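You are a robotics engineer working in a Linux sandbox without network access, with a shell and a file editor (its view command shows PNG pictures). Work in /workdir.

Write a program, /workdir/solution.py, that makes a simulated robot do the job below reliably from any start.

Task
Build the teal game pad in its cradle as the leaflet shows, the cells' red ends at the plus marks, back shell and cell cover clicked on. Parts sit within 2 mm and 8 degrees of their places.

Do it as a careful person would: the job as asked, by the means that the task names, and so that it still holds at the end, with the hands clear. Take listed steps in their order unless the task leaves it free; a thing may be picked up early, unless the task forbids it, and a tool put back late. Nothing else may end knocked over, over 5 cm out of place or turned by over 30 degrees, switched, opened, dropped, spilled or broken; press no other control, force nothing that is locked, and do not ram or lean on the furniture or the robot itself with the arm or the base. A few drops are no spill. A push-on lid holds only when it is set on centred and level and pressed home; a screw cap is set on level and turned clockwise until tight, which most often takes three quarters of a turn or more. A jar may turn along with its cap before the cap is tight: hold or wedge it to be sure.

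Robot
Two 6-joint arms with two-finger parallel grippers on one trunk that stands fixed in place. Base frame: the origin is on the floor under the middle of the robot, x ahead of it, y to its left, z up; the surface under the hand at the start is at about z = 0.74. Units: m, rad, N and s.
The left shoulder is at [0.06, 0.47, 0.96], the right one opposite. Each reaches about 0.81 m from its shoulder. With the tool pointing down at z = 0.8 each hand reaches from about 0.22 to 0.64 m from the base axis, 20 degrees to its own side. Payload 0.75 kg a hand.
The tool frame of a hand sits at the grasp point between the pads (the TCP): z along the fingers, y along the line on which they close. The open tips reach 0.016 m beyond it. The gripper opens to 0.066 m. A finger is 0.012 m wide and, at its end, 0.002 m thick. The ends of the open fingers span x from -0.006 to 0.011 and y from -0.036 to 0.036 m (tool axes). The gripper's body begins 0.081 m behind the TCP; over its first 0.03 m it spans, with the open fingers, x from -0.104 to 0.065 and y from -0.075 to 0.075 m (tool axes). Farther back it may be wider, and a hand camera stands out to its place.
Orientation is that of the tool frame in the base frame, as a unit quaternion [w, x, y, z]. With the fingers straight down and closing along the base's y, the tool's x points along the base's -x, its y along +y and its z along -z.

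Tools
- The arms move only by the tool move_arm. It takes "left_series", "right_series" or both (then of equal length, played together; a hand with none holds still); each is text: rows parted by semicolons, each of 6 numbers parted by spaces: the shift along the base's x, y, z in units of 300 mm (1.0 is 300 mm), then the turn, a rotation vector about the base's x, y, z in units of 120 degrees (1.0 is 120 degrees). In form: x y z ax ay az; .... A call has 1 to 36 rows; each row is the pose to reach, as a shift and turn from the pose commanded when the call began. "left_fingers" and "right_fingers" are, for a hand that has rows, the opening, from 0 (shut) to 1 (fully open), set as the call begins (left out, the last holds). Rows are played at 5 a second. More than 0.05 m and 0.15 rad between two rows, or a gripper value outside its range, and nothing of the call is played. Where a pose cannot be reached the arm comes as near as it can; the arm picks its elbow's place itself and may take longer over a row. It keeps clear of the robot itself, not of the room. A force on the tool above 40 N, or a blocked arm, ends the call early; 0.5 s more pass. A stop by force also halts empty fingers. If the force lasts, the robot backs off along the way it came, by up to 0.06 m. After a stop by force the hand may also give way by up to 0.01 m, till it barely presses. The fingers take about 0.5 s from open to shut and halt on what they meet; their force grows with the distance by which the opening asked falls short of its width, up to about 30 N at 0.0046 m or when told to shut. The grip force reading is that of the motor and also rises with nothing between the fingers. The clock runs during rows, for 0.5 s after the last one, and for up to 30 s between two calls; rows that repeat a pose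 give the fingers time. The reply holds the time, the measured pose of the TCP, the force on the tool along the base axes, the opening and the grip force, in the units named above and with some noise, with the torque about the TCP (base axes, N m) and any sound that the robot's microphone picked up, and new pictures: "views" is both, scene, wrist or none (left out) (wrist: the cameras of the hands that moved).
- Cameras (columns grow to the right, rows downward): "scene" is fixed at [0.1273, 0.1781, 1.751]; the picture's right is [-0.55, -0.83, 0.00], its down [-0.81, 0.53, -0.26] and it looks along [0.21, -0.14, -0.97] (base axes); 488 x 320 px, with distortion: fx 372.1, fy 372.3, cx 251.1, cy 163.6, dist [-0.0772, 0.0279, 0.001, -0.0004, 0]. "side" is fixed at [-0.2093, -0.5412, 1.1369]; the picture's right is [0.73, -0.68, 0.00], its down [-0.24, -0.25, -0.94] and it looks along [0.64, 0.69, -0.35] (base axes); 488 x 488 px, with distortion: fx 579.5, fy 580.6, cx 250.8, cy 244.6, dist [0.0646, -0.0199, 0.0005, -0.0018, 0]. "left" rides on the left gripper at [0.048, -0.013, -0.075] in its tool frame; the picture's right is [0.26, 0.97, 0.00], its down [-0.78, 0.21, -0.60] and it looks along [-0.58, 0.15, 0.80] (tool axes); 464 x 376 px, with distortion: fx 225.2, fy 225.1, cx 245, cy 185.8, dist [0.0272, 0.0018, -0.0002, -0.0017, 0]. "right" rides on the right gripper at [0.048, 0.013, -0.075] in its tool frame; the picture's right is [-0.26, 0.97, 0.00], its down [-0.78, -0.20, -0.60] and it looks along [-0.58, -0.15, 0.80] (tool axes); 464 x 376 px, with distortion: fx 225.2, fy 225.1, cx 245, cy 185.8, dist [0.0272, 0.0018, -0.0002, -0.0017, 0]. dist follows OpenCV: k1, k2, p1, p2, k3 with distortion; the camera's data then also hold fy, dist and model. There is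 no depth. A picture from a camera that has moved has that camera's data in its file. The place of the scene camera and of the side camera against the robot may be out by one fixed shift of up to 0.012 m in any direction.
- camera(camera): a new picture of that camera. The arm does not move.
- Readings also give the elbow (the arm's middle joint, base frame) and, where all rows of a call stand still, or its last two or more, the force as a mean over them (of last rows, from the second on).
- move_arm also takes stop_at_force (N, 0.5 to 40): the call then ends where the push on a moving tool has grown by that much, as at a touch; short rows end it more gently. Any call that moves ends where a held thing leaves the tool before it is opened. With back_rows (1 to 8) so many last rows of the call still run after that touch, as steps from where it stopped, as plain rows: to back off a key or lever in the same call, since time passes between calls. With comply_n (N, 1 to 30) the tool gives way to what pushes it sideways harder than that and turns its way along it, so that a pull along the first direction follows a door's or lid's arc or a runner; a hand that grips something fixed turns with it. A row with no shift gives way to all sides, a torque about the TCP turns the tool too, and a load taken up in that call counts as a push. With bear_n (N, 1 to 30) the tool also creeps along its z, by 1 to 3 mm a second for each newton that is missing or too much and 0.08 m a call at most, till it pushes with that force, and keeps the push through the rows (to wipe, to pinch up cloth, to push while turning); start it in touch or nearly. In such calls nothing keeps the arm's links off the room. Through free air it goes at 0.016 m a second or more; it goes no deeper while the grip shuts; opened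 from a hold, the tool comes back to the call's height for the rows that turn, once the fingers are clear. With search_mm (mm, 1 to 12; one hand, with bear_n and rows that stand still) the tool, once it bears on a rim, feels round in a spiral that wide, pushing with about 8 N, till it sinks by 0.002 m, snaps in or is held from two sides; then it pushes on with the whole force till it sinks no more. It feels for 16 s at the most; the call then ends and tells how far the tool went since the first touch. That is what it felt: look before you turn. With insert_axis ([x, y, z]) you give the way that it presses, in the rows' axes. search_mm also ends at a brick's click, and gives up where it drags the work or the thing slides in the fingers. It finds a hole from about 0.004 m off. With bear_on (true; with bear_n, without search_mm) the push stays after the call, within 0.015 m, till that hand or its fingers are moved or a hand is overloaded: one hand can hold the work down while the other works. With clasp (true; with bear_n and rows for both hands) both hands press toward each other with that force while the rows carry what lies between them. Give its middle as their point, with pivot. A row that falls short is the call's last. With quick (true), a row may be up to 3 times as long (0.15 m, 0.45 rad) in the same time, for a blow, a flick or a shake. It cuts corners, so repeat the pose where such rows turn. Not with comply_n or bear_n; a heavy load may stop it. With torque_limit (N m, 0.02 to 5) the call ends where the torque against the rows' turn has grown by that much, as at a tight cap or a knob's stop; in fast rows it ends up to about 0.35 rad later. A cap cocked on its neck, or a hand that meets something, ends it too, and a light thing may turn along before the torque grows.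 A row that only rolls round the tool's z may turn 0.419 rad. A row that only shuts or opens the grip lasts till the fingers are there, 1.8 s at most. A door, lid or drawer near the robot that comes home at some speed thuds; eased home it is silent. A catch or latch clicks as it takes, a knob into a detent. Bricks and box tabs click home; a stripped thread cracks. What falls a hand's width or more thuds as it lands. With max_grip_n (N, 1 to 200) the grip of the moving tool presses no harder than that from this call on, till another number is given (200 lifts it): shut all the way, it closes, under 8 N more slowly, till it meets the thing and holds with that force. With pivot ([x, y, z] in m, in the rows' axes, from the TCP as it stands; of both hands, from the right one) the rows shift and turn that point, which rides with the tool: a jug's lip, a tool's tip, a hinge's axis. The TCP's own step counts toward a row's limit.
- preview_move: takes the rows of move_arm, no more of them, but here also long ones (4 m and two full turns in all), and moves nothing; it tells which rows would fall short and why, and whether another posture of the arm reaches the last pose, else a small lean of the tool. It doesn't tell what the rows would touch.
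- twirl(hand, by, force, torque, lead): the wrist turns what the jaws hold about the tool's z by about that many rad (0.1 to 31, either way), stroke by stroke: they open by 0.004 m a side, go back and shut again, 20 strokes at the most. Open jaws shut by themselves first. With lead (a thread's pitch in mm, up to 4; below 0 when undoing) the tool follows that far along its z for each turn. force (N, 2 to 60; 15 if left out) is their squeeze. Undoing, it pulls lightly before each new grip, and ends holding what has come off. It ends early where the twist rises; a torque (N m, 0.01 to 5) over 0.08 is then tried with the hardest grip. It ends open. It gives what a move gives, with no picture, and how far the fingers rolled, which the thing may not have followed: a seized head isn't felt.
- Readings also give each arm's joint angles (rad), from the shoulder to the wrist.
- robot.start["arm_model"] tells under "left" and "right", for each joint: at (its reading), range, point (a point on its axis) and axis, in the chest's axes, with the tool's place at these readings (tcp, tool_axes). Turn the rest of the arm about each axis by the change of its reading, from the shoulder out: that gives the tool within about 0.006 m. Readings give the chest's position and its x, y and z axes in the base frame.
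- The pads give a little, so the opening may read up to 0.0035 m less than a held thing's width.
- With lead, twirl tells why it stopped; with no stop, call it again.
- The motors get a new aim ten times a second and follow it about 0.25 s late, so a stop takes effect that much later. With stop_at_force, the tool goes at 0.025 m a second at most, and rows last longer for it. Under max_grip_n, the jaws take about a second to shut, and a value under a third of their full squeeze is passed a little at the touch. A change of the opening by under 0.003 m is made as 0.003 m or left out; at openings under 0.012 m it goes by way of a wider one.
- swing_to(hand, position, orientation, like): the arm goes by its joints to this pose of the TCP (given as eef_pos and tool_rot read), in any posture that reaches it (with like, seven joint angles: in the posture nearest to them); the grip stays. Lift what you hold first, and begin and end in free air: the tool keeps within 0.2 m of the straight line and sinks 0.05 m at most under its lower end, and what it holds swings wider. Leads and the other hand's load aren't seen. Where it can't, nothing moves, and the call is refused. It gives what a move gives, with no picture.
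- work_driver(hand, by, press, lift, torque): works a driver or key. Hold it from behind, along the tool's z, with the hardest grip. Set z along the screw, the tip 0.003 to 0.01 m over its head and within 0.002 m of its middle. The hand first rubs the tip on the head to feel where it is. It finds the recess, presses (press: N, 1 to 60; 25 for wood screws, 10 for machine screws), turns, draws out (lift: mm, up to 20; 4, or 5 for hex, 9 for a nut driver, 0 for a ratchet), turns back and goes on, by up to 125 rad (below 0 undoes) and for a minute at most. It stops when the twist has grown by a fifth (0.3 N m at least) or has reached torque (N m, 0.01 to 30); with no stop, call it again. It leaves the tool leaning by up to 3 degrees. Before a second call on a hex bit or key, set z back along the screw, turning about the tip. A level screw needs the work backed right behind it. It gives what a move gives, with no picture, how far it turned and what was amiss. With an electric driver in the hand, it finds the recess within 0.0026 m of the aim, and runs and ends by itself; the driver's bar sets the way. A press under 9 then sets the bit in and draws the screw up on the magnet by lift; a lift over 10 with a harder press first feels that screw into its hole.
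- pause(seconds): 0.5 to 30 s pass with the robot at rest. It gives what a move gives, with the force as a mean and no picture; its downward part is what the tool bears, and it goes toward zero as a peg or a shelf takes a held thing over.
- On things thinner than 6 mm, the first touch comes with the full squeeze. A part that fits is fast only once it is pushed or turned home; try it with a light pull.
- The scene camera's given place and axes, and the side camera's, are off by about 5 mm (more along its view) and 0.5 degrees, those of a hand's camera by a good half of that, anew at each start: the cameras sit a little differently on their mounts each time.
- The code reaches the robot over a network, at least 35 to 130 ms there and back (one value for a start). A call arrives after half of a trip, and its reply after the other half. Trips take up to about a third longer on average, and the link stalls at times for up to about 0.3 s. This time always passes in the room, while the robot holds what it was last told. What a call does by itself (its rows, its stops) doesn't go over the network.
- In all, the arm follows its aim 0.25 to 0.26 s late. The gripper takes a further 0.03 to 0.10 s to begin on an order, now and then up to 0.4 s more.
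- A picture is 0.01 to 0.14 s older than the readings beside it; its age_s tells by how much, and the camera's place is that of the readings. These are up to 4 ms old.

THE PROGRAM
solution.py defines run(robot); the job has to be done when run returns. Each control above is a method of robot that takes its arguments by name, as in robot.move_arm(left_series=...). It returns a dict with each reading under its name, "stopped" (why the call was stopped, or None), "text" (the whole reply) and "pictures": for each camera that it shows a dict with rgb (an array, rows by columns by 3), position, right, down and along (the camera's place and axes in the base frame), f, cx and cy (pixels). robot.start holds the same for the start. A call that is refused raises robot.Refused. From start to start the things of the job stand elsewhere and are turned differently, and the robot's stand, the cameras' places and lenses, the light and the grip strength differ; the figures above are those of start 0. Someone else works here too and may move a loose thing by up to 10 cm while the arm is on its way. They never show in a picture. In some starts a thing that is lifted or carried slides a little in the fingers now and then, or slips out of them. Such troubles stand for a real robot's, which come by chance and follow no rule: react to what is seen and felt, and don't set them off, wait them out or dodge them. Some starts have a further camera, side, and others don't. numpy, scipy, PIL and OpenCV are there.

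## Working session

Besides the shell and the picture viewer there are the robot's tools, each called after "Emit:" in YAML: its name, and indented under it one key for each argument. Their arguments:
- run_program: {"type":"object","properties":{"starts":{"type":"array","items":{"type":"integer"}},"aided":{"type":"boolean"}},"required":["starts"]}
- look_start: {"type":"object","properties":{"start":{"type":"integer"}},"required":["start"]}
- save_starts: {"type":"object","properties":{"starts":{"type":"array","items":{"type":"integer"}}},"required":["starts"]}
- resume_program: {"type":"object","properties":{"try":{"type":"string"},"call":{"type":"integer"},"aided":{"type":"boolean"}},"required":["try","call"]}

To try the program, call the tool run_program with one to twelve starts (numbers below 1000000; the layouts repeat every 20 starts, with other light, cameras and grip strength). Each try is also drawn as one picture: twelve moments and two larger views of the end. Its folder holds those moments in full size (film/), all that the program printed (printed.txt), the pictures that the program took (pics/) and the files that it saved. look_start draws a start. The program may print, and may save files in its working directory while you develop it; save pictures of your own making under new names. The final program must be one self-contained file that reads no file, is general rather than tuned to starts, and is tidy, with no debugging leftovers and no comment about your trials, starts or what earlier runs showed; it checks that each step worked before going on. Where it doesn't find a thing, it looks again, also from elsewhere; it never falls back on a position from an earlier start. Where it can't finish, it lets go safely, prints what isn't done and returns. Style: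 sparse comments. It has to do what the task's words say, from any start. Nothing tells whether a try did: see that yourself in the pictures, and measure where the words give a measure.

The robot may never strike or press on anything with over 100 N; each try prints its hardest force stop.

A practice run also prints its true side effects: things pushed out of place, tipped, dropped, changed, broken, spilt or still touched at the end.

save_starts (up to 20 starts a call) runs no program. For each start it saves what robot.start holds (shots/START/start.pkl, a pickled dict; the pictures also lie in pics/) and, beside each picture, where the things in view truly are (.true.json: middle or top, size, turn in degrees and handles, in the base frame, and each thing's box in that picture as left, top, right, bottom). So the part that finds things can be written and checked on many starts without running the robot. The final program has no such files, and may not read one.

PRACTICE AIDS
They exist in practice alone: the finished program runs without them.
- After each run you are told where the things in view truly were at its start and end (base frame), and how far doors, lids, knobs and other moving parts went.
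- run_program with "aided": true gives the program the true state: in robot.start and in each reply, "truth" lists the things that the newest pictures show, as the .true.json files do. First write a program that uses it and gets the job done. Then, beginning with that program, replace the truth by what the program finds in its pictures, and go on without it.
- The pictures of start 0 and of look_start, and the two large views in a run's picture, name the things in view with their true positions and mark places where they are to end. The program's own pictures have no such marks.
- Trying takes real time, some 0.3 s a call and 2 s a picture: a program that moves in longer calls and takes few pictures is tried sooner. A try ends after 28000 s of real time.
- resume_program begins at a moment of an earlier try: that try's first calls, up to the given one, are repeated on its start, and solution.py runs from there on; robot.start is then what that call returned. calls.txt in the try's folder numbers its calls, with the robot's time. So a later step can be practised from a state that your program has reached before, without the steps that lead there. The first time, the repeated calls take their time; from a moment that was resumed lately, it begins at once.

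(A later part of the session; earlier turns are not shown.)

```bash
cd /workdir && cat src/c_vision.py src/d_fingers.py src/f_calibration.py
```

```text
# ---------------------------------------------------------------- pictures

class Picture:
    """One picture of a hand camera, with the camera's pose in the base frame."""

    def __init__(self, shot):
        self.rgb = np.ascontiguousarray(shot['rgb'])
        self.size = np.array(self.rgb.shape[1::-1])
        self.focal = np.array([shot['f'], shot.get('fy', shot['f'])], float)
        self.centre = np.array([shot['cx'], shot['cy']], float)
        self.dist = np.array(shot.get('dist', np.zeros(5)), float)
        u, _, vt = np.linalg.svd(np.array([shot['right'], shot['down'], shot['along']]).T)
        self.read = pose(np.array(shot['position']) * 1000, u @ vt)
        self.pose = self.read.copy()
        self.tones = 12 * np.sqrt(self.smooth + 12)
        self.masked = np.zeros(self.rgb.shape[:2], np.uint8)
        self.gain = np.ones(3, np.float32)

    @property
    def smooth(self):
        return cv2.GaussianBlur(self.rgb.astype(np.float32), (0, 0), 0.7)

    def colours(self, pixels):
        """Hue in degrees, chroma and value at the pixels."""
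        rgb = ((sample(self.tones, pixels) / 12) ** 2 - 12) * self.gain
        colours = cv2.cvtColor(rgb.reshape(1, -1, 3), cv2.COLOR_RGB2HSV).reshape(rgb.shape)
        colours[..., 1] *= colours[..., 2]
        return colours

    @cached_property
    def edge_maps(self):
        """For eight directions, how clear an edge across that direction lies near each pixel."""
        gx, gy = (cv2.Sobel(self.tones, cv2.CV_32F, *order) / 8 for order in ((1, 0), (0, 1)))
        slopes = [np.linalg.norm(gx * np.cos(a) + gy * np.sin(a), axis=2) for a in np.arange(8) * np.pi / 8]
        pure = [np.maximum(slopes[k] - slopes[k - 4], 0).astype(np.float32) for k in range(8)]
        return np.array([cv2.dilate(255 * m / (m + 4), np.ones((3, 3))) for m in pure], np.uint8)

    def project(self, points):
        """Pixels of points given in the camera's frame."""
        k1, k2, p1, p2 = self.dist[:4]
        x, y = (np.clip(points[..., k] / np.maximum(points[..., 2], 1), -3, 3) for k in (0, 1))
        r = x * x + y * y
        gain = 1 + r * (k1 + r * k2)
        return np.stack([x * gain + 2 * p1 * x * y + p2 * (r + 2 * x * x),
                         y * gain + 2 * p2 * x * y + p1 * (r + 2 * y * y)], -1) * self.focal + self.centre

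    def pixels(self, points):
        return self.project(carry(inverse(self.pose), points))

    def rays(self, pixels):
        K = np.array([[self.focal[0], 0, self.centre[0]], [0, self.focal[1], self.centre[1]], [0, 0, 1]])
        flat = cv2.undistortPoints(np.asarray(pixels, float).reshape(-1, 1, 2), K, self.dist).reshape(-1, 2)
        return unit(np.c_[flat, np.ones(len(flat))]) @ self.pose[:3, :3].T

    def on_plane(self, pixels, height):
        rays, eye = self.rays(pixels), self.pose[:3, 3]
        return eye + rays * ((height - eye[2]) / np.minimum(rays[:, 2], -0.05))[:, None]

    def framed(self, pixels, margin=3):
        return ((pixels >= margin) & (pixels < self.size - margin - 1)).all(-1)

    def clear(self, pixels, margin=3):
        """Which pixels lie in the picture and beside the fingers."""
        at = np.clip(pixels + 0.5, 0, self.size - 1).astype(int)
        return self.framed(pixels, margin) & (self.masked[at[..., 1], at[..., 0]] == 0)


def sample(image, pixels):
    flat = pixels.reshape(-1, pixels.shape[-2], 2).astype(np.float32)
    values = cv2.remap(image, flat, None, cv2.INTER_LINEAR, borderMode=cv2.BORDER_REPLICATE)
    return values.reshape(pixels.shape[:-1] + image.shape[2:])


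def visible_edges(picture, shape, T, others=()):
    """Indices of the shape's edge points that the picture shows; poses are in the camera's frame."""
    k = shape.facing(inverse(T)[:3, 3])
    k = k[picture.clear(picture.project(carry(T, shape.points[k])))]
    for other, U in others:
        back = inverse(U)
        k = k[~other.hides(carry(back @ T, shape.points[k] + 0.45 * shape.free[k]), back[:3, 3])]
    return k


def distinct_edges(picture, shape, T, k):
    """Drops the creases that run so close to another edge that the picture cannot part them."""
    _, uv, normals = edge_frames(picture, T, shape.points[k], shape.tangents[k])
    way = inverse(T)[:3, 3] - shape.points[k]
    crease = ((way * shape.first[k]).sum(1) > 0) == ((way * shape.second[k]).sum(1) > 0)
    a, b = cKDTree(uv).query_pairs(4.5, output_type='ndarray').T
    a, b = np.r_[a, b], np.r_[b, a]
    apart = abs(((uv[a] - uv[b]) * normals[a]).sum(1))
    crowded = (apart > 0.5) & (apart < 3.5) & (abs((normals[a] * normals[b]).sum(1)) > 0.9) & crease[a]
    crowded &= abs(((shape.points[k[a]] - shape.points[k[b]]) * unit(shape.first + shape.second)[k[a]]).sum(1)) > 0.4
    return np.delete(k, a[crowded])


def edge_frames(picture, T, points, tangents):
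    """Camera-frame points, their pixels and the edges' normals in the picture."""
    P = carry(T, points)
    uv = picture.project(P)
    along = unit(picture.project(P + 0.1 * tangents @ T[:3, :3].T) - uv)
    return P, uv, along[:, ::-1] * (1, -1)


def nearest_edges(picture, uv, normals, spread):
    """For each pixel the offset along its normal to the likeliest edge, and that edge's strength."""
    reach = np.ceil(2.2 * spread + 1.5)
    t = np.arange(-reach, reach + 0.25, 0.5)
    line = uv[:, None] + normals[:, None] * t[:, None]
    side = normals[:, None, ::-1] * (1, -1)
    profile = sum(sample(picture.tones, line + k * side) for k in (-1.2, 0, 1.2)) / 3
    slope = np.linalg.norm(profile[:, 2:] - profile[:, :-2], axis=2)
    left, mid, right = slope[:, :-2], slope[:, 1:-1], slope[:, 2:]
    peaks = (mid >= left) & (mid > right) & picture.clear(line[:, 2:-2], 1)
    worth = peaks * mid ** 2 / (mid ** 2 + 6 ** 2) * mid ** 0.3 * np.exp(-0.5 * (t[2:-2] / spread) ** 2)
    rows, best = np.arange(len(uv)), worth.argmax(1)
    a, b, c = left[rows, best], mid[rows, best], right[rows, best]
    offset = t[2:-2][best] + 0.25 * (a - c) / np.minimum(a - 2 * b + c, -1e-6)
    found = worth[rows, best] > 0
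    return np.where(found, offset, 0), b * found


def pixel_motion(picture, T, P, normals):
    """How far a nudge of T moves the points P along their normals, in pixels."""
    across = normals * picture.focal / P[:, 2:]
    by_point = np.c_[across, -(across * P[:, :2]).sum(1) / P[:, 2]]
    return np.c_[by_point, np.cross(P - T[:3, 3], by_point)]


def edge_equations(picture, T, points, tangents, spread):
    """Residuals in pixels, their weights, and their derivatives by a nudge of T."""
    P, uv, normals = edge_frames(picture, T, points, tangents)
    offset, strength = nearest_edges(picture, uv, normals, spread)
    return offset, strength ** 2 / (strength ** 2 + 5 ** 2), pixel_motion(picture, T, P, normals)


@dataclass
class Sighting:
    """A pose fitted in one picture, with its information matrix and the share of edges that bear it out."""
    picture: Picture
    pose: np.ndarray
    information: np.ndarray
    support: float
    count: int

    def __post_init__(self):
        self.camera = self.picture.pose.copy()
        self.pose = pose(self.pose[:3, 3], spin(spin_of(self.pose)))


def doubt(across, height, tilt, yaw):
    """An information matrix from standard deviations in mm and degrees."""
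    return np.diag(np.r_[across, across, height, np.radians([tilt, tilt, yaw])] ** -2.0)


def both(R):
    return np.kron(np.eye(2), R)


def fit(picture, shape, start, prior, spreads=(4, 2.5, 1.5, 1, 0.8), others=(), mean=None):
    """Moves the shape from its start till its edges lie on the picture's; all poses are in the base frame."""
    back = inverse(picture.pose)
    axes = both(back[:3, :3])
    T, mean, prior = back @ start, back @ (start if mean is None else mean), axes @ prior @ axes.T
    others = [(other, back @ U) for other, U in others]
    for index, spread in enumerate(spreads):
        if index % 2 == 0:
            k = distinct_edges(picture, shape, T, visible_edges(picture, shape, T, others))
            if len(k) < 12:
                return Sighting(picture, start, np.zeros((6, 6)), 0.0, 0)
            k = k[::len(k) // 600 + 1]
        for _ in range(2):
            offset, weight, J = edge_equations(picture, T, shape.points[k], shape.tangents[k], spread)
            step, pull = np.zeros(6), prior @ difference(mean, T)
            for _ in range(3):
                w = weight / (1 + ((offset - J @ step) / (0.6 * spread + 0.1)) ** 2) ** 2
                H = J.T @ (J * w[:, None])
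                step = np.linalg.solve(H + prior, J.T @ (w * offset) + pull)
            T = nudged(T, step)
    support = (weight * np.exp(-0.5 * ((offset - J @ step) / 0.7) ** 2)).mean()
    return Sighting(picture, picture.pose @ T, axes.T @ H @ axes, support, len(k))


def sweep(picture, shape, T, radius, others=()):
    """The level shift of T within the radius at which its edges best meet the picture's: (merit, pose)."""
    back = inverse(picture.pose)
    k = visible_edges(picture, shape, back @ T, [(other, back @ U) for other, U in others])
    if len(k) < 12:
        return 0.0, T
    k = k[::len(k) // 120 + 1]
    P, uv, normals = edge_frames(picture, back @ T, shape.points[k], shape.tangents[k])
    motion = np.stack([picture.project(P + back[:3, axis]) - uv for axis in (0, 1)])
    pitch = 1.5 / np.linalg.norm(motion, axis=2).mean()
    line = np.arange(-(radius // pitch), radius // pitch + 1) * pitch
    shifts = np.stack(np.meshgrid(line, line), -1).reshape(-1, 2)
    shifts = shifts[np.linalg.norm(shifts, axis=1) <= radius]
    at = np.clip(uv + 0.5 + np.tensordot(shifts, motion, 1), 0, picture.size - 1).astype(int)
    direction = np.round(np.arctan2(normals[:, 1], normals[:, 0]) * 8 / np.pi).astype(int) % 8
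    column, row = at[..., 0], at[..., 1]
    merit = np.where(picture.masked[row, column], 50, picture.edge_maps[direction, row, column]).mean(1) / 255
    merit *= 1 - 0.08 * (shifts ** 2).sum(1) / max(radius, 1) ** 2
    best = merit.argmax()
    return merit[best], shifted(T, np.r_[shifts[best], 0])


def post_turn(picture, T):
    """By how many degrees a square post at the origin of T is turned about its z."""
    line = np.linspace(-7, 7, 57)
    patch = np.stack([*np.meshgrid(line, line), np.zeros((57, 57))], -1)
    pixels = picture.pixels(carry(T, patch))
    down, across = np.gradient(cv2.GaussianBlur(sample(picture.tones, pixels).mean(2), (0, 0), 1.2))
    slope = (across + 1j * down) * picture.clear(pixels) * (np.linalg.norm(patch, axis=2) < 6.5)
    return np.degrees(np.angle((slope ** 4 / (abs(slope) ** 2 + 1e-9)).sum())) / 4


# ---------------------------------------------------------------- fingers

TIP = np.array([3.9, 0.0, 16.5])


def finger_section(z):
    """The corners of the +y finger's cross section at this z of the tool, with the fingers shut."""
    back = TIP[2] - z
    return np.array([(x, y, z) for x in (8.8 + 0.199 * back, -1 - 0.365 * back) for y in (0.102 * back - 0.12, 1.92 + 0.442 * back)])


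FINGER_PIECES = [np.vstack([finger_section(16.5), finger_section(-40)]),
                 np.array([(x, y, z) for x, z in ((20, -39), (25.5, -45), (25, -53), (19.5, -60), (19.5, -76), (-30, -68),
                                                  (-21.6, -40)) for y in (1.7 - 0.102 * z, 27.5 - 0.15 * (z + 39))])]


def finger_skin():
    rows = []
    for z in (16.5, 15, 13, 11, 8, 5, 1, -4, -10, -18, -28, -40):
        near_in, near_out, far_in, far_out = finger_section(z)
        rows += [np.linspace(near_in, far_in, 5), np.linspace(near_out, far_out, 5)]
    return np.vstack(rows)


def box_skin(low, high):
    return np.array(list(itertools.product(*(np.linspace(a, b, int((b - a) / 25) + 2) for a, b in zip(low, high)))))


FINGER_SKIN = finger_skin()
BODY = np.vstack([box_skin((-35, -75, -111), (35, 75, -81)), box_skin((-104, -30, -130), (-60, 30, -85)),
                  box_skin((35, -35, -111), (68, 35, -78)), box_skin((-35, -40, -200), (35, 40, -200))[::2]])


def on_fingers(points, gap):
    """Points of the +y finger, on both fingers at this opening."""
    return np.stack([(points + Y * gap / 2) * (1, side, 1) for side in (1, -1)])


def mask_fingers(picture, mount, gap):
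    picture.masked[:] = 0
    for piece in FINGER_PIECES:
        for corners in on_fingers(piece, gap):
            points = carry(inverse(mount), (corners[:, None] + corners).reshape(-1, 3) / 2)
            points[:, 2] = np.maximum(points[:, 2], 0.5 * np.linalg.norm(points[:, :2], axis=1))
            hull = cv2.convexHull(np.round(picture.project(points) * 8).astype(np.int32))
            cv2.fillConvexPoly(picture.masked, hull, 1, shift=3)
    picture.masked = cv2.dilate(picture.masked, cv2.getStructuringElement(cv2.MORPH_ELLIPSE, (5, 5)))


def finger_outline():
    """Points on the edges of the open fingers that the camera sees against the room, their directions, and points inside."""
    near_in, near_out, far_in, _ = finger_section(TIP[2])
    base = finger_section(-38)
    lines = [(near_out, base[1], 16), (near_in, far_in, 8), (far_in, base[2], 18)]
    points = np.vstack([np.linspace(a, b, n + 3)[2:-1] for a, b, n in lines])
    ahead = points + np.vstack([np.tile(unit(b - a), (n, 1)) for a, b, n in lines])
    inner = np.tile(finger_section(0).mean(0), (len(points), 1))
    points, ahead, inner = (on_fingers(p, FULL_GAP).reshape(-1, 3) for p in (points, ahead, inner))
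    return points, ahead - points, inner


def measure_mount(pictures, nominal):
    """The camera's pose on the hand, from the outline that the open fingers keep through all the pictures."""
    points, tangents, inner = finger_outline()
    camera = pictures[0]
    image = np.percentile([p.smooth.mean(2) for p in pictures], 65, axis=0).astype(np.float32)
    T = mean = inverse(nominal)
    prior = doubt(3, 3, 0.35, 0.35) * 0.1
    for spread in (14, 9, 6, 4, 2.5, 1.5, 1.5, 1.5):
        P, uv, normals = edge_frames(camera, T, points, tangents)
        normals *= np.sign(((uv - camera.project(carry(T, inner))) * normals).sum(1))[:, None]
        t = np.arange(-2.5 * spread - 2, 2.5 * spread + 2.1, 0.5)
        profile = sample(image, uv[:, None] + normals[:, None] * t[:, None])
        rise = profile[:, 2:] - profile[:, :-2]
        worth = rise * np.exp(-0.5 * (t[1:-1] / spread / 1.5) ** 2) / (profile[:, :-2] + 20) ** (spread > 2)
        best = np.clip(worth.argmax(1), 1, len(t) - 4)
        a, b, c = (rise[np.arange(len(uv)), best + k] for k in (-1, 0, 1))
        offset = t[best + 1] + np.clip(0.25 * (a - c) / np.minimum(a - 2 * b + c, -1e-6), -0.5, 0.5)
        J, step = pixel_motion(camera, T, P, normals), np.zeros(6)
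        for _ in range(4):
            w = (b > 2) * camera.framed(uv) / (1 + ((offset - J @ step) / (0.5 * spread)) ** 2)
            step = np.linalg.solve(J.T @ (J * w[:, None]) + prior, J.T @ (w * offset) + prior @ difference(mean, T))
        T = nudged(T, step)
    trace('mount', w.mean(), difference(inverse(T), nominal) * [1, 1, 1, 57, 57, 57])  # dev
    return inverse(T)


# ---------------------------------------------------------------- calibration

def trust(sighting):
    """The sighting's information, less what the play of the arm and the bias of edges take away."""
    lever = np.eye(6)
    lever[:3, 3:] = np.cross(np.eye(3), sighting.pose[:3, 3] - sighting.camera[:3, 3]).T
    play = lever @ np.diag([0.5] * 3 + [0.0025] * 3) ** 2 @ lever.T + np.diag([0, 0, 0, 0.012, 0.012, 0.003]) ** 2
    return np.linalg.solve(np.eye(6) + sighting.information @ play, sighting.information)


def seen_pose(sighting):
    """Where the sighting puts the thing under the present calibration."""
    picture = sighting.picture
    return picture.arm.tool_at(picture.q) @ picture.arm.mount @ inverse(sighting.camera) @ sighting.pose


def calibrate(arms, landmarks):
    """Finds the joints' zero errors from landmarks, each (expected pose, its information, sightings)."""
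    poses = [expected for expected, _, _ in landmarks]
    size = 6 * (len(arms) + len(landmarks))
    stiffness = np.array([25, 12, 12, 45, 45, 45.0]) ** -2 * 1e6
    for turn in range(6):
        H, g = np.zeros((size, size)), np.zeros(size)
        for index, arm in enumerate(arms):
            own = np.arange(6) + 6 * index
            H[own, own], g[own] = stiffness, -stiffness * arm.errors
        for index, (expected, prior, sightings) in enumerate(landmarks):
            own = np.arange(6) + 6 * (len(arms) + index)
            H[np.ix_(own, own)] += prior
            g[own] += prior @ difference(expected, poses[index])
            for sighting in sightings:
                arm, q, seen = sighting.picture.arm, sighting.picture.q, seen_pose(sighting)
                riding = inverse(arm.tool_at(q)) @ seen
                by_joint = np.array([difference(T @ riding, seen) for T in arm.tool_at(q + 1e-5 * np.eye(6))]).T * 1e5
                J, miss, W = np.c_[-by_joint, np.eye(6)], difference(seen, poses[index]), trust(sighting)
                W = W / (1 + (turn > 1) * (miss @ W @ miss) / 20)
                used = np.r_[np.arange(6) + 6 * arms.index(arm), own]
                H[np.ix_(used, used)] += J.T @ W @ J
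                g[used] += J.T @ W @ miss
        step = np.linalg.solve(H, g).reshape(-1, 6)
        for arm, change in zip(arms, step):
            arm.errors = arm.errors + change
        poses = [nudged(T, change) for T, change in zip(poses, step[len(arms):])]
    return poses
```

```bash
cd /workdir && cat src/h_search.py; cat dev/rec.py; cat tr.sh; cat dev/show.py dev/logs.py
```

```text
# ---------------------------------------------------------------- search

# Ranges of hue, chroma and value; glare leaves the first two as they are.
COLOURS = {'orange': (17, 27, 75, 255, 150, 999), 'purple': (268, 278, 42, 120, 100, 200), 'pink': (-26, -16, 60, 135, 150, 999),
           'white': (20, 70, 3, 26, 195, 999), 'grey': (-20, 50, 0, 13, 140, 185), 'black': (0, 360, 0, 5, 0, 52),
           'brass': (38, 50, 65, 255, 95, 999), 'yellow': (45, 54, 70, 255, 110, 999), 'red': (-8, 10, 55, 255, 80, 999),
           'green': (118, 146, 22, 62, 55, 115), 'holder': (32, 46, 15, 30, 150, 200), 'pad': (25, 70, 3, 20, 165, 205),
           'teal': (172, 180, 32, 100, 75, 145), 'mat': (212, 228, 17, 31, 70, 105)}
MAT_COLOUR = np.array([67, 76, 92])
PITCH = 2.0
BENCH = np.stack(np.meshgrid(np.arange(150, 850, PITCH), np.arange(-580, 540, PITCH), indexing='ij'), -1)


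def likeness(colours, name):
    h0, h1, c0, c1, v0, v1 = COLOURS[name]
    hue, chroma, value = np.moveaxis(colours, -1, 0)
    off_hue = np.radians(abs((hue - (h0 + h1) / 2 + 180) % 360 - 180) - (h1 - h0) / 2)
    misses = (off_hue * chroma / (3 + 0.015 * chroma), np.maximum(c0 - chroma, chroma - c1) / (3 + 0.08 * chroma),
              np.maximum(v0 - value, value - v1) / (10 + 0.2 * value))
    return np.exp(-0.5 * sum(np.maximum(miss, 0) ** 2 for miss in misses))


def balance(views, mat):
    """Sets each view's gains so that the mat has its standard colour."""
    points = BENCH[::5, ::5][(abs(BENCH[::5, ::5] - mat) < MAT / 2 - 30).all(2)]
    points, logs = np.c_[points, np.full(len(points), TABLE)], {}
    for view in views:
        pixels = view.pixels(points)
        shown = view.clear(pixels) & (unit(points - view.pose[:3, 3]) @ view.pose[:3, 2] > 0.5)
        logs[view] = np.log(sample(view.smooth, pixels)[shown] + 1)
    for view in views:
        usual = np.median(np.vstack([own for other, own in logs.items() if other.arm is view.arm]), 0)
        alike = logs[view][np.ptp(logs[view] - usual, axis=1) < 0.25]
        view.gain = (MAT_COLOUR / np.exp(np.median(alike, 0) if len(alike) > 40 else usual)).astype(np.float32)


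def bench_cells(points):
    at = np.clip(np.round((points[..., :2] - BENCH[0, 0]) / PITCH), 0, np.array(BENCH.shape[:2]) - 1).astype(int)
    return at[..., 0], at[..., 1]


def mosaic(views, colour, height):
    """For each cell of the bench, how well the views agree that the colour lies there at this height."""
    size = BENCH.shape[1::-1]
    coarse = cv2.resize(BENCH, (size[0] // 5, size[1] // 5))
    coarse = np.dstack([coarse, np.full(coarse.shape[:2], height)])
    total, weights = np.zeros(BENCH.shape[:2]), np.full(BENCH.shape[:2], 1e-3)
    for view in views:
        way = view.pose[:3, 3] - coarse
        weight = unit(way)[..., 2] ** 6 * 200 ** 2 / (way ** 2).sum(-1) * (way @ view.pose[:3, 2] < -30)
        pixels = cv2.resize(view.pixels(coarse).astype(np.float32), size)
        weight = cv2.resize(weight, size)
        used = weight > 0.002
        used[used] = view.clear(pixels[used])
        total[used] += weight[used] * likeness(view.colours(pixels)[used], colour)
        weights[used] += weight[used]
    return (total / weights).astype(np.float32)


def peaks(response, count, apart):
    """The cells of the highest peaks."""
    top = (response == cv2.dilate(response, np.ones((2 * int(apart / PITCH) + 1,) * 2))) & (response > 0.08)
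    return np.argwhere(top)[np.argsort(-response[top])[:count]]


def plan_view(shape, T):
    """For each colour that the shape shows from above: its cells, its height and the cells round about."""
    points, colours = carry(T, shape.skin[0]), np.array([p.colour for p in shape.prisms])[shape.skin[2] - 1]
    half = int(np.linalg.norm(points[:, :2], axis=1).max() / PITCH) + 6
    top = np.full((2 * half + 1,) * 2, -1)
    order = np.argsort(points[:, 2])
    top[tuple(np.round(points[order, :2] / PITCH).astype(int).T + half)] = order
    near = cv2.dilate((top >= 0).astype(np.uint8), cv2.getStructuringElement(cv2.MORPH_ELLIPSE, (9, 9))) > 0
    return {name: (own, points[top[own], 2].mean(), near & ~own)
            for name in COLOURS if (own := (top >= 0) & (colours[top] == name)).sum() > 0.12 * (top >= 0).sum()}


def screens(things, thing):
    """The shapes and poses of the other things that may hide this one."""
    return [(other.kind.shape, other.pose) for other in things if other is not thing and other.kind is not CRADLE
            and np.linalg.norm(other.middle - thing.middle) < other.kind.shape.radius + thing.kind.shape.radius + 25]


def paint(picture, shape, T, others=()):
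    """How well the picture has the shape's colours where the shape would show."""
    points, normals, numbers = (a[:600] for a in shape.skin)
    eye = carry(inverse(T), picture.pose[:3, 3])
    weight = np.maximum((normals * unit(eye - points)).sum(1), 0) * (0.25 + np.maximum(normals @ T[2, :3], 0) ** 2)
    pixels = picture.pixels(carry(T, points))
    weight *= picture.clear(pixels) & ~shape.hides(points + 0.7 * normals, eye)
    for other, U in others:
        weight *= ~other.hides(carry(inverse(U) @ T, points), carry(inverse(U), picture.pose[:3, 3]))
    colours, names = picture.colours(pixels), np.array([p.colour for p in shape.prisms])[numbers - 1]
    heights = points @ T[2, :3]
    unshaded = colours * np.where((heights < heights.max() - 0.5)[:, None], (1, 2, 2), 1)
    shares = [(np.sqrt(weight[own].sum()), np.average(np.maximum(likeness(colours[own], name), likeness(unshaded[own], name)), 0, weight[own]))
              for name in COLOURS if weight[own := names == name].sum() > 2]
    return np.average([share for _, share in shares], weights=[size for size, _ in shares]) if shares else 0.0


def ranked(views, middle, radius, others):
    """The views that show the spot, the best first."""
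    points = middle + 0.7 * radius * about(Z, np.arange(8) * np.pi / 4)[..., 0]

    def worth(view):
        eye = view.pose[:3, 3]
        shown = view.clear(view.pixels(points)) & ((points - eye) @ view.pose[:3, 2] > 30)
        for other, U in others:
            shown &= ~other.hides(carry(inverse(U), points), carry(inverse(U), eye))
        return shown.mean() ** 2 * (eye - middle)[2] ** 0.5 / np.linalg.norm(eye - middle) ** 1.5

    worths = np.array([worth(view) for view in views])
    return [views[k] for k in np.argsort(-worths) if worths[k] > 0.3 * worths.max()]


def looseness(kind, T, across, height, tilt, yaw):
    """A prior for a fit that keeps a round part from rolling about its own axis."""
    prior = doubt(across, height, tilt, yaw)
    prior[3:, 3:] += (kind.turns == ROUND or kind is CROSS) * 1e5 * np.outer(T[:3, 2], T[:3, 2])
    return prior


@dataclass
class Find:
    score: float
    thing: Thing
    sightings: list


def examine(views, kind, guess, others, height=1.5, tilt=0.7):
    """Fits a guess in several views and tells how well they bear out the pose that they agree on."""
    loose, T, information, sightings = looseness(kind, guess, 6, height, tilt, 10), guess, np.zeros((6, 6)), []
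    for view in views:
        start = sweep(view, kind.shape, T, 3, others)[1]
        seen = fit(view, kind.shape, start, loose, (3, 2, 1.5, 1), others, T)
        sightings.append(seen)
        weight = trust(seen) * seen.support ** 2
        information += weight
        T = nudged(T, np.linalg.solve(information + 0.1 * loose, weight @ difference(seen.pose, T)))
    tight, scores = looseness(kind, T, 0.5, 0.5, 0.3, 1.5), []
    for view in views:
        seen = fit(view, kind.shape, T, tight, (1.5, 1), others)
        scores.append(seen.support * np.sqrt(paint(view, kind.shape, seen.pose, others)))
    return Find(np.mean(sorted(scores)[len(scores) // 4:]) * min(1, 0.6 + 0.2 * len(scores)), Thing(kind, T), sightings)


def overlap(thing, other):
    points, normals, _ = (a[:600] for a in thing.kind.shape.skin)
    return (other.kind.shape.inside(carry(inverse(other.pose) @ thing.pose, points - 0.6 * normals)) > 0).mean() > 0.15


def likely_spots(views, kind, rests, area, count):
    """Where the bench has the colours of the part: for each spot the poses that could lie there."""
    shape, images, poses, responses = kind.shape, {}, [], []
    for rest in rests:
        for yaw in np.arange(0, 360 / (kind.turns if abs(rest[2, 2]) > 0.999 else 1), np.clip(300 / shape.radius, 6, 20)):
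            poses.append(turned(Z, yaw) @ rest)
            matches = [np.zeros(area.shape, np.float32)]
            for name, (own, height, beside) in plan_view(shape, poses[-1]).items():
                if name not in images:
                    images[name] = mosaic(views, name, kind.level + 0.9 * height)
                matches.append(cv2.filter2D(images[name], -1, own / own.sum() - beside / beside.sum()))
            responses.append(np.clip(255 * area * sum(matches) / max(len(matches) - 1, 1), 0, 255).astype(np.uint8))
    responses, spots = np.array(responses), []
    for row, column in peaks(responses.max(0) / 255, count, 0.8 * shape.radius):
        there = responses[:, max(row - 1, 0):row + 2, max(column - 1, 0):column + 2].max((1, 2))
        spots.append([shifted(poses[k], np.r_[BENCH[row, column], kind.level]) for k in np.flatnonzero(there > (0.8 if shape.radius > 20 else 0.55) * there.max())])
    return spots


def leanings(T):
    """Poses in which a flat thing at T may lean on something."""
    for axis, degrees in ((X, 0), (X, 11), (X, -11), (X, 24), (X, -24), (Y, 9), (Y, -9)):
        yield lifted(T @ turned(axis, degrees), (24 if axis is X else 60) * abs(np.sin(np.radians(degrees))))


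def settled(thing):
    """The pose nearest to the thing's in which it lies the usual way on its level."""
    kind = thing.kind
    T = turned(Z, heading(thing.pose @ inverse(kind.rests[0]))) @ lifted(kind.rests[0], kind.level)
    return shifted(T, (thing.middle - carry(T, kind.shape.middle)) * (1, 1, 0))


def footing(things, thing):
    """The thing, lifted onto whatever is known to lie under it."""
    points = carry(thing.pose, thing.kind.shape.skin[0])
    return Thing(thing.kind, lifted(thing.pose, max(0, -np.percentile(Relief(things, thing.middle).above(points, 0), 25) + 1)))


def promise(views, kind, guesses, things, anyhow):
    """A quick test of the guesses for one spot: (merit, the best guesses, the views and the things that screen it)."""
    shape, thing = kind.shape, Thing(kind, guesses[0])
    if anyhow:
        rise = footing(things, thing).middle[2] - thing.middle[2]
        guesses = [lifted(T, height) for T in guesses for height in {0, rise, TABLE - kind.level}]
        thing = Thing(kind, lifted(thing.pose, rise))
    if kind is BOARD:
        guesses = [U for T in guesses for U in leanings(T)]
    others = screens(things, thing)
    good = ranked(views, thing.middle, shape.radius, others)[:4]
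    if not good:
        return 0.0, [], good, others
    swept = sorted((sweep(good[0], shape, T, 4 + shape.radius / 8, others) for T in guesses), key=lambda item: -item[0])
    checks = [(view, *sweep(view, shape, swept[0][1], 4, others)) for view in good[:3]]
    merit = np.mean([edges * np.sqrt(paint(view, shape, T, others)) for view, edges, T in checks])
    return merit, [T for _, T in swept[:min(6, 1 + len(swept) // 5)]], good, others


def search(views, kind, things, area, anyhow=False):
    """The likeliest places of a kind of part, the best first; the area weighs each cell of the bench."""
    spots = likely_spots(views, kind, kind.rests if anyhow else kind.rests[:1], area, 4 if kind.shape.radius > 60 else
                         12 if kind.shape.radius > 20 else 40)
    found = []
    for _, guesses, good, others in sorted((promise(views, kind, spot, things, anyhow) for spot in spots), key=lambda item: -item[0])[:7]:
        for T in guesses:
            found.append(examine(good, kind, T, others, *((8, 8) if kind is BOARD else (4, 6) if anyhow else (1.5, 0.7))))
            if found[-1].score < 0.15:
                break
    for find in found:
        upright = angle(find.thing.pose[2, :3], kind.rests[0][2, :3]) < 35 or kind is CELL
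        find.score *= area[bench_cells(find.thing.middle)] * (1 if upright else 0.85)
    return assign(found, things, lambda kind: len(found))


def assign(finds, things, wanted):
    """The best of the finds that leave each other and the things room, as many of each kind as are wanted."""
    chosen = []
    for find in sorted(finds, key=lambda find: -find.score):
        kind, taken = find.thing.kind, [other.thing for other in chosen]
        if sum(other.kind is kind for other in taken) < wanted(kind) and not any(
                overlap(find.thing, other) for other in things + taken):
            chosen.append(find)
    return chosen


def search_area(mat, things):
    """How likely a loose part is in each cell: most on the mat, but for its stud, and less round about."""
    x, y = np.moveaxis(BENCH - mat, -1, 0)
    area = np.select([(x < -260) | (x > 300) | (y < -500) | (y > 400) | (BENCH[..., 0] < TRUNK),
                      (x > 210) | (y > 335) | (y < -430), y < -335, np.hypot(x - 180, y + 305) < 9], [0, 0.7, 0.9, 0.65], 1)
    for thing in things:
        if thing.kind is not BOARD:
            area[bench_cells(carry(thing.pose, thing.kind.shape.skin[0]))] = 0
    return area


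def find_mat(views):
    """The middle of the blue mat and a map of where it lies bare."""
    bare = mosaic(views, 'mat', TABLE)
    response = cv2.blur(bare, tuple(int(side / PITCH) | 1 for side in MAT[::-1]), borderType=cv2.BORDER_CONSTANT)
    return BENCH[np.unravel_index(response.argmax(), response.shape)], bare


def needed(kind):
    return sum(step.kind is kind for step in STEPS)


def find_parts(views, mat, things, groups):
    """Finds the parts group by group; the kinds of one group compete for the places."""
    finds = []
    for group in groups:
        known = things + [find.thing for find in finds]
        area = search_area(mat, known)
        rivals = [find for kind in group for find in search(views, kind, known, area) if find.score > 0.25]
        finds += assign(rivals, known, needed)
        for kind in group:  # dev
            trace('found', kind.name, *[f"{f.score:.2f}{'*' if any(f is g for g in finds) else ''}@{f.thing.middle.round().astype(int)}" for f in rivals if f.thing.kind is kind][:needed(kind) + 2])  # dev
    return finds


import os, pickle, time
_T0 = time.time()
_CALLS = [0]
def trace(*a):
    with open('trace.txt', 'a') as f:
        with np.printoptions(precision=2, suppress=True, linewidth=200):
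            print(f'[{_CALLS[0]}]', *[round(float(x), 2) if isinstance(x, (float, np.floating)) else x for x in a], file=f)
def dump(**k):
    with open('log.pkl', 'ab') as f: pickle.dump(dict(call=_CALLS[0], **k), f)
def record(arm, path, free):
    dump(what='follow', side=arm.side, path=np.array(path), free=free, q=arm.q, aim=arm.aim, drift=arm.drift.copy(), seen=arm.picture is not None, errors=arm.errors.copy(), force=arm.force)
def slim(r):
    r = {k: v for k, v in r.items() if k not in ('text',)}
    if r.get('pictures'): r['pictures'] = {n: {k: v for k, v in p.items() if k != 'rgb'} for n, p in r['pictures'].items()}
    return r
class Recorder:
    def __init__(self, robot):
        self.robot, self.start, self.Refused = robot, robot.start, robot.Refused
        dump(what='start', reply=slim(robot.start))
    def __getattr__(self, name):
        def call(**k):
            r = getattr(self.robot, name)(**k); _CALLS[0] += 1
            dump(what='call', name=name, args=k, reply=slim(r))
            extra = {k: v for k, v in r.items() if v and not k.startswith(('left_', 'right_', 'chest', 'clock', 'text', 'pictures', 'truth', 'stops so')) and 'joints allow' not in k}
            if extra: trace(extra)
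            return r
        return call
def shown(sighting, thing, why=''):
    dump(what='sight', side=sighting.picture.arm.side, kind=thing.kind.name, camera=sighting.camera, pose=sighting.pose, support=sighting.support, count=sighting.count, why=why, mount=sighting.picture.arm.mount, gap=sighting.picture.gap)

KINDS = {k.name: k for k in [*KEYS.values(), MENU, CROSS, MOTOR, SHOULDER, SQUARE, NARROW, BOARD, CELL, BACK, COVER, FRONT, CRADLE]}
_ARM = ('mount', 'errors', 'encoder_bias', 'drift', 'drift_doubt', 'opening', 'hold', 'aim', 'astray', 'mat', 'q')
def checkpoint(job):
    state = dict(clock=job.busy.reply['clock'], busy=job.arms.index(job.busy), mat=job.mat, bare=(job.bare * 255).astype(np.uint8), width=job.width,
                 things=[(t.kind.name, t.pose, STEPS.index(t.step) if t.step else None, t.local, t.sure) for t in job.things],
                 last={k.name: v for k, v in job.last_seen.items()},
                 arms=[({k: getattr(a, k) for k in _ARM}, job.things.index(a.load) if a.load else None) for a in job.arms])
    os.makedirs('states', exist_ok=True)
    with open(f'states/{_CALLS[0]}.pkl', 'wb') as f: pickle.dump(state, f)
def load_state(job, state):
    job.things = [Thing(KINDS[n], T, None if s is None else STEPS[s], *L) for n, T, s, *L in state['things']]
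    job.front, job.mat, job.bare, job.width = job.things[0], state['mat'], state['bare'].astype(np.float32) / 255, state['width']
    job.busy, job.last_seen = job.arms[state['busy']], {KINDS[k]: v for k, v in state['last'].items()}
    for a, (d, load) in zip(job.arms, state['arms']):
        a.__dict__.update(d); a.load = None if load is None else job.things[load]
def restore(job):
    if job.robot.start['clock'] < 1: return False
    import glob
    s = os.getcwd().split('_start')[-1].split('_')[0]
    for f in sorted(glob.glob(f'../*_start{s}*/states/*.pkl'), reverse=True):
        state = pickle.load(open(f, 'rb'))
        if abs(state['clock'] - job.robot.start['clock']) < 0.02:
            load_state(job, state); _CALLS[0] = int(os.path.basename(f)[:-4]); trace('restored', f); return True
    raise SystemExit('no state')
def skip_steps():
    n = int(os.getcwd().split('_start')[-1].split('_')[0])
    first = {1: 4, 2: 14, 3: 7, 4: 9}.get(n // 100, 0)
    Job.open_steps = lambda self: [step for step in STEPS[first:] if not any(thing.step is step for thing in self.things)]
#!/bin/bash
# tr.sh RUN [from] [to] [pattern]
awk -v a=${2:-0} -v b=${3:-99999} '{n=substr($1,2)+0; if(n>=a&&n<=b)print}' /workdir/runs/$1/trace.txt | grep -E "${4:-STEP|LAND|WIGGLE|HOME|CHECK|SETBACK|seek|gap|PRESS|push|heard|stopped}" | sed -E 's/ +/ /g; s/\[ /[/g; s/ \]/]/g' | cut -c1-${W:-150}
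exec(open('/workdir/dev/logs.py').read())
K={k.name:k for k in [*KEYS.values(),MENU,CROSS,MOTOR,SHOULDER,SQUARE,NARROW,BOARD,CELL,BACK,COVER,FRONT]}
def show(run,cs,s=3,half=(70,60),cols=4,full=False,plain=False,only=None,gam=.7,on=False):
    L=readlog(run);ims=[]
    for c in cs:
        S=[l for l in L if l['what']=='sight' and l['call']==c]
        call=[l for l in L if l['what']=='call' and l['call']==c][0]
        if not call['reply'].get('pictures'): continue
        side=S[0]['side'] if S else next(iter(call['reply']['pictures']))
        mount=([l['mount'] for l in L if l['what']=='sight' and l['side']==side]+[dummy_arm(side).mount])[0]
        p=logpic(run,c,side,L,mount,S[0]['camera'] if S else None)
        if only: S=[l for l in S if only in l['kind']]
        items=[(K[l['kind']].shape,inverse(p.pose)@l['pose']) for l in S]
        tip=p.project(carry(inverse(mount),TIP))-(0,15)
        if on and S: tip=p.pixels(carry(S[0]['pose'],K[S[0]['kind']].shape.middle))
        f=np.vstack([np.linspace(a,b,8) for a,b in zip(finger_section(16.5),np.roll(finger_section(16.5),2,0))])
        items.append(p.project(carry(inverse(mount),on_fingers(f,p.gap).reshape(-1,3))))
        box=None if full else np.r_[tip-half,tip+half]
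        ims.append(label(draw(p,[] if plain else items,s,box,gam),f'{c} '+' '.join(f"{l['kind'][:4]}:{l['support']:.2f}" for l in S)))
    tile(ims,cols)
if __name__=='__main__':
    a=sys.argv;o=eval('dict('+(a[3] if len(a)>3 else '')+')');show(a[1],eval(a[2]),**o)
exec(open('/workdir/dev/eng.py').read())
def readlog(run):
    out=[]
    with open(f'/workdir/runs/{run}/log.pkl','rb') as f:
        while True:
            try: out.append(pickle.load(f))
            except EOFError: break
    return out
def dummy_arm(side):
    a=Arm.__new__(Arm);a.side=side;a.sign=-1 if side=='left' else 1;a.shoulder=np.array([60.0, -470.0 * a.sign, 960.0]);a.errors=np.zeros(6)
    along = unit([-0.577, -0.1528 * a.sign, 0.8024]);right = unit(np.cross(along, Z))
    a.nominal_mount = pose((48.2, 12.7 * a.sign, -74.7), np.c_[right, np.cross(along, right), along]);a.mount=a.nominal_mount
    return a
def logpic(run,call,side,L=None,mount=None,camera=None,gap=None):
    c=[l for l in L if l['what']=='call' and l['call']==call][0]
    s=dict(c['reply']['pictures'][side]);n=sum(1 for l in L if l['what']=='call' and l['call']<=call and side in (l['reply'].get('pictures') or {}))
    files=sorted(glob.glob(f'/workdir/runs/{run}/pics/*_{side}.png'),key=lambda f:int(f.split('/')[-1].split('_')[0]))
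    if not files[0].split('/')[-1].startswith('000'): n-=1
    s['rgb']=cv2.imread(files[n])[:,:,::-1].copy()
    p=Picture(s);p.gap=1000*c['reply'][side+'_finger_gap']
    if camera is not None: p.pose=camera
    if mount is not None: mask_fingers(p,mount,p.gap)
    return p
def logpic(run,call,side,L=None,mount=None,camera=None,gap=None):
    c=[l for l in L if l['what']=='call' and l['call']==call][0]
    s=dict(c['reply']['pictures'][side]);n=sum(1 for l in L if l['what']=='call' and l['call']<=call and side in (l['reply'].get('pictures') or {}))
    files=sorted(glob.glob(f'/workdir/runs/{run}/pics/*_{side}.png'),key=lambda f:int(f.split('/')[-1].split('_')[0]))
    n-=0 if side in (L[0]['reply'].get('pictures') or {}) else 1
    s['rgb']=cv2.imread(files[n])[:,:,::-1].copy()
    p=Picture(s);p.gap=1000*c['reply'][side+'_finger_gap']
    if camera is not None: p.pose=camera
    if mount is not None: mask_fingers(p,mount,p.gap)
    return p
def arms_of(run):
    st=pickle.load(open(sorted(glob.glob(f'/workdir/runs/{run}/states/*.pkl'))[0],'rb'));A={k:dummy_arm(k) for k in('left','right')}
    for a,(d,_) in zip(A.values(),st['arms']): a.mount,a.errors,a.mat=d['mount'],d['errors'],d['mat']
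    return A
def posed(run,call,L,A):
    c=[l for l in L if l['what']=='call' and l['call']==call][0];side=next(iter(c['reply']['pictures']));a=A[side]
    p=logpic(run,call,side,L,a.mount);p.arm=a;p.q=a.backward(p.read@inverse(a.nominal_mount));p.pose=a.tool_at(p.q)@a.mount;p.call=call
    return p
```

```bash
cd /workdir && W=170 ./tr.sh 020_start307 | head -120
```

```text
[49] STEP motor left 0.28 seat lean 5.88 6.0 [267.05 46.1 751.85] width 13.6 True
[55] gap 12.7 13.6 16.9 miss [0.61 0.4 0.16 -0.21 -0.09 -0.07]
[61] LAND motor [-0.36 -0.4 4.14 -0.35 -0.25 0.14] [1.94 1.44 3.4]
[62] HOME motor [0.04 -0.2 3.32 -0.34 -0.24 -0.21] [-10.95 0.45 5.7]
[67] LAND motor [-0.41 -0.13 3.72 0.66 0.26 0.01] [-8. -0.47 0.1]
[68] HOME motor [-0.68 -0.33 0.65 0.28 0.34 0.11] [4.17 -0.3 9.]
[70] CHECK motor 0.67 41 [-0.1 -0.09 0.53 0.4 -0.83 -0.]
[70] STEP motor right 0.43 seat lean 5.94 5.86 [329.07 -300.12 750.98] width 13.6 True
[76] gap 12.7 13.6 19.2 miss [0.93 0.89 -0.15 0.19 0.07 0.23]
[82] LAND motor [-0.7 -0.03 3.99 -0.39 0.04 -0.24] [3.53 0.62 1.9]
[83] HOME motor [-0.61 -0.24 2.92 -0.26 0.12 -0.6] [-2.91 0.59 5.3]
[88] LAND motor [-0.44 0.13 4.58 -0.47 0.05 0.01] [-10.63 1.4 0.6]
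[89] HOME motor [0.13 -0.62 -0.15 -0.47 -0.12 -0.11] [1.7 -0.26 4.2]
[91] CHECK motor 0.58 64 [0.31 0.03 0.63 0.74 1.97 0.]
[91] STEP shoulder key right 9.89 relay lean 5.85 6.0 [463.78 -258.69 746.11] width 31.7 True
[96] gap 31.0 31.7 19.7 miss [0.03 -0.53 0.1 -0.03 0.15 0.21]
[101] STEP shoulder key left 6.81 seat lean 12.0 11.87 [373.06 -41.97 747.1] width 6.9 True
[115] gap 11.5 6.9 19.3 miss [0.77 0.01 -0.49 0.16 0.15 -0.29]
[117] SETBACK the grip on the shoulder key failed
[117] STEP shoulder key right 11.51 relay lean 0.3 0.0 [314.79 -360.46 745.35] width 31.7 True
[123] gap 31.0 31.7 19.9 miss [0.41 -0.14 0.18 0.09 0.31 0.19]
[128] STEP shoulder key left 6.81 seat lean 12.0 11.87 [376.86 -36.31 747.1] width 6.9 True
[134] gap 6.5 6.9 27.3 miss [-0.58 0.65 0.37 0.49 0.15 0.4]
[140] LAND shoulder key [2.19 1.47 10.03 0.04 -0.58 0.29] [-11.27 -1.07 0.7]
[141] WIGGLE shoulder key [-0.09 1.17 9.13 -0.33 -0.26 -0.55] [12.82 0.74 -2.]
[142] HOME shoulder key [4.25 1.74 5.17 -0.52 -0.92 0.18] [0.35 -0.22 2.6]
[147] LAND shoulder key [1.56 0.64 9.55 0.09 -0.11 -0.1] [-11.24 0.35 0.7]
[148] WIGGLE shoulder key [0.25 -0.22 9.73 -0.31 -0.3 -0.07] [5.26 0.86 -1.9]
[149] HOME shoulder key [1.43 0.28 9.16 -0.34 -0.07 0.25] [-9.91 -0.32 2.2]
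[154] LAND shoulder key [-1.1 0.1 9.28 0.09 0.11 0.24] [-8.58 -0.99 5.]
[155] WIGGLE shoulder key [1.6 -0.26 9.4 -0.11 -0.23 -0.12] [6.38 0.41 -1.2]
[156] HOME shoulder key [2.47 0.38 7.72 -0.99 -0.43 0.01] [5.46 0.64 13.1]
[161] LAND shoulder key [0.95 -0.02 8.98 -0.31 -0.28 0.07] [6.86 2.94 9.8]
[162] HOME shoulder key [5.16 -0.31 8.73 -0.83 -0.82 0.25] [-2.54 0.2 7.9]
[167] LAND shoulder key [0.47 -0.31 8.72 -0.46 -0.11 0.28] [7.66 0.94 9.4]
[168] HOME shoulder key [5.13 -0.58 8.91 -0.69 -0.96 -0.09] [-10.47 -0.02 6.6]
[173] LAND shoulder key [0.15 0.29 8.48 0.07 -0.05 0.06] [-15.08 -0.55 2.4]
[174] HOME shoulder key [-0.11 0.06 0.23 0.17 0.07 0.04] [0.78 -0.09 9.]
[176] CHECK shoulder key 0.67 105 [0.08 -0.11 -0.13 -0.03 -0.42 0.39]
[179] seek shoulder key 60 0.51@[349. -38. 746.] up-0.56 0.08@[422. -72. 742.] up-0.03
[179] STEP shoulder key left inf seat lean 124.39 0.31 [349.44 -37.51 745.74] width 31.7 True
[179] SETBACK the shoulder key cannot be reached
[182] seek shoulder key 60 0.53@[350. -37. 746.] up-0.67
[182] STEP shoulder key left inf seat lean 132.38 0.31 [349.62 -37.44 745.61] width 31.7 True
[182] SETBACK the shoulder key cannot be reached
[185] seek shoulder key 60 0.53@[349. -38. 746.] up-0.68
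[185] STEP shoulder key left inf seat lean 133.0 0.31 [349.22 -37.51 745.54] width 31.7 True
[185] SETBACK the shoulder key cannot be reached
[188] seek shoulder key 60 0.54@[349. -38. 745.] up-0.61
[188] STEP shoulder key left inf seat lean 127.31 0.31 [349.34 -37.65 745.3] width 31.7 True
[188] SETBACK the shoulder key cannot be reached
```

```bash
cd /workdir && W=170 ./tr.sh 020_start43 0 9999 'STEP|SETBACK|seek|see |found cross' | tail -40
```

```text
[109] see 0.8 93 [0.05 0.21 0.12 -0.03 0. 0.]
[110] see 0.78 91 [0.08 0.02 -0.01 0.03 -0.04 -0.]
[111] see 0.77 84 [-0.1 -0.3 -0.06 -0. -0. 0.]
[112] see 0.8 92 [-0.14 0.05 -0.05 0.03 0.03 -0.]
[113] see 0.81 92 [0.32 -0.13 0.08 -0.02 -0.02 0.]
[114] see 0.77 90 [-0.37 0.03 0.03 -0.03 -0. 0.]
[115] see 0.78 88 [0.01 0.03 -0.1 0.04 -0.01 -0.]
[126] STEP menu key right 4.22 seat lean 11.7 12.1 [373.69 -145.44 746.07] width 7.35 True
[127] see 0.81 90 [-1.06 0.56 0.04 0.08 -0.06 0.18]
[128] see 0.83 90 [0.21 -0.04 -0.09 -0.02 -0.01 0.58]
[129] see 0.78 91 [-0.1 -0.06 0.02 -0.09 0.08 -0.3]
[130] see 0.72 96 [-0.01 -0.37 0.03 0.02 -0.03 -0.45]
[140] STEP menu key right 2.57 seat lean 0.38 0.11 [503.89 -217.67 747.13] width 7.35 True
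[142] see 0.64 109 [0.23 -0.61 -0.07 -0.11 -0.07 -0.59]
[143] see 0.58 112 [-0.09 -0.09 0.12 0.06 0.07 -0.81]
[144] see 0.51 112 [0.32 -0.29 -0.02 0.05 -0.05 0.21]
[145] see 0.43 106 [-0.91 0.25 -0.08 0.07 -0.01 0.76]
[146] see 0.65 112 [0.75 0.21 0.13 -0.13 -0.01 -0.9]
[147] see 0.64 118 [-0.29 -0.46 -0.08 0.08 0.07 1.09]
[148] see 0.46 104 [-0.05 -0.12 0.04 -0.01 -0.02 0.61]
[149] see 0.47 113 [-0.12 0.22 -0.02 -0.01 -0.03 -1.55]
[150] see 0.65 111 [0.5 0.35 0.06 -0.11 -0.03 0.1]
[151] see 0.64 118 [-0.2 -0.42 -0. 0.12 0.05 1.39]
[152] see 0.49 112 [-0.02 -0.05 -0.04 -0.03 0.01 -0.1]
[153] see 0.52 110 [-0.12 0.19 -0.11 0.06 -0.01 -2.74]
[164] STEP cross key right 2.5 seat lean 5.84 6.0 [640.99 -302.24 749.58] width 25.6 True
[165] see 0.35 258 [-0.16 0.39 -0.1 0.01 -0.04 -0.87]
[165] SETBACK the cross key is not where it was
[168] seek cross key 60 0.47@[641. -302. 748.] up1.00
[168] STEP cross key right 2.15 seat lean 7.03 5.93 [641.25 -301.56 747.84] width 25.6 True
[169] see 0.31 259 [-0.67 -0.37 0.06 -0. 0.02 0.]
[169] SETBACK the cross key is not where it was
[172] seek cross key 60 0.44@[641. -302. 748.] up1.00
[172] STEP cross key right 2.27 seat lean 7.3 6.0 [641.2 -301.5 747.77] width 25.6 True
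[173] see 0.33 261 [-0.41 -0.5 -0.01 -0.03 0.01 -0.]
[173] SETBACK the cross key is not where it was
[176] seek cross key 60 0.47@[641. -302. 748.] up1.00
[176] STEP cross key right 2.43 seat lean 5.98 6.0 [641.05 -301.82 748.04] width 25.6 True
[177] see 0.32 259 [-0.03 -0.36 -0.16 0.08 -0.02 0.]
[177] SETBACK the cross key is not where it was
```

```bash
cd /workdir && python dev/show.py 020_start43 "[165,169,173,177]" "s=3,half=(70,60),cols=4,gam=.5,on=True" && cp tmp/a.png tmp/b.png && python dev/show.py 020_start43 "[165,169,173,177]" "s=3,half=(70,60),cols=4,gam=.5,on=True,plain=True" && python -c "
import cv2,numpy as np
cv2.imwrite('/workdir/tmp/c.png',np.vstack([cv2.imread('/workdir/tmp/a.png'),cv2.imread('/workdir/tmp/b.png')]))"
python dev/show.py 020_start307 "[95,96,97,98,99,100,102,103,104,105,106,107,110,113,114,116]" "s=2.6,half=(70,55),cols=4,gam=.5"
```

```text
(no output)
```

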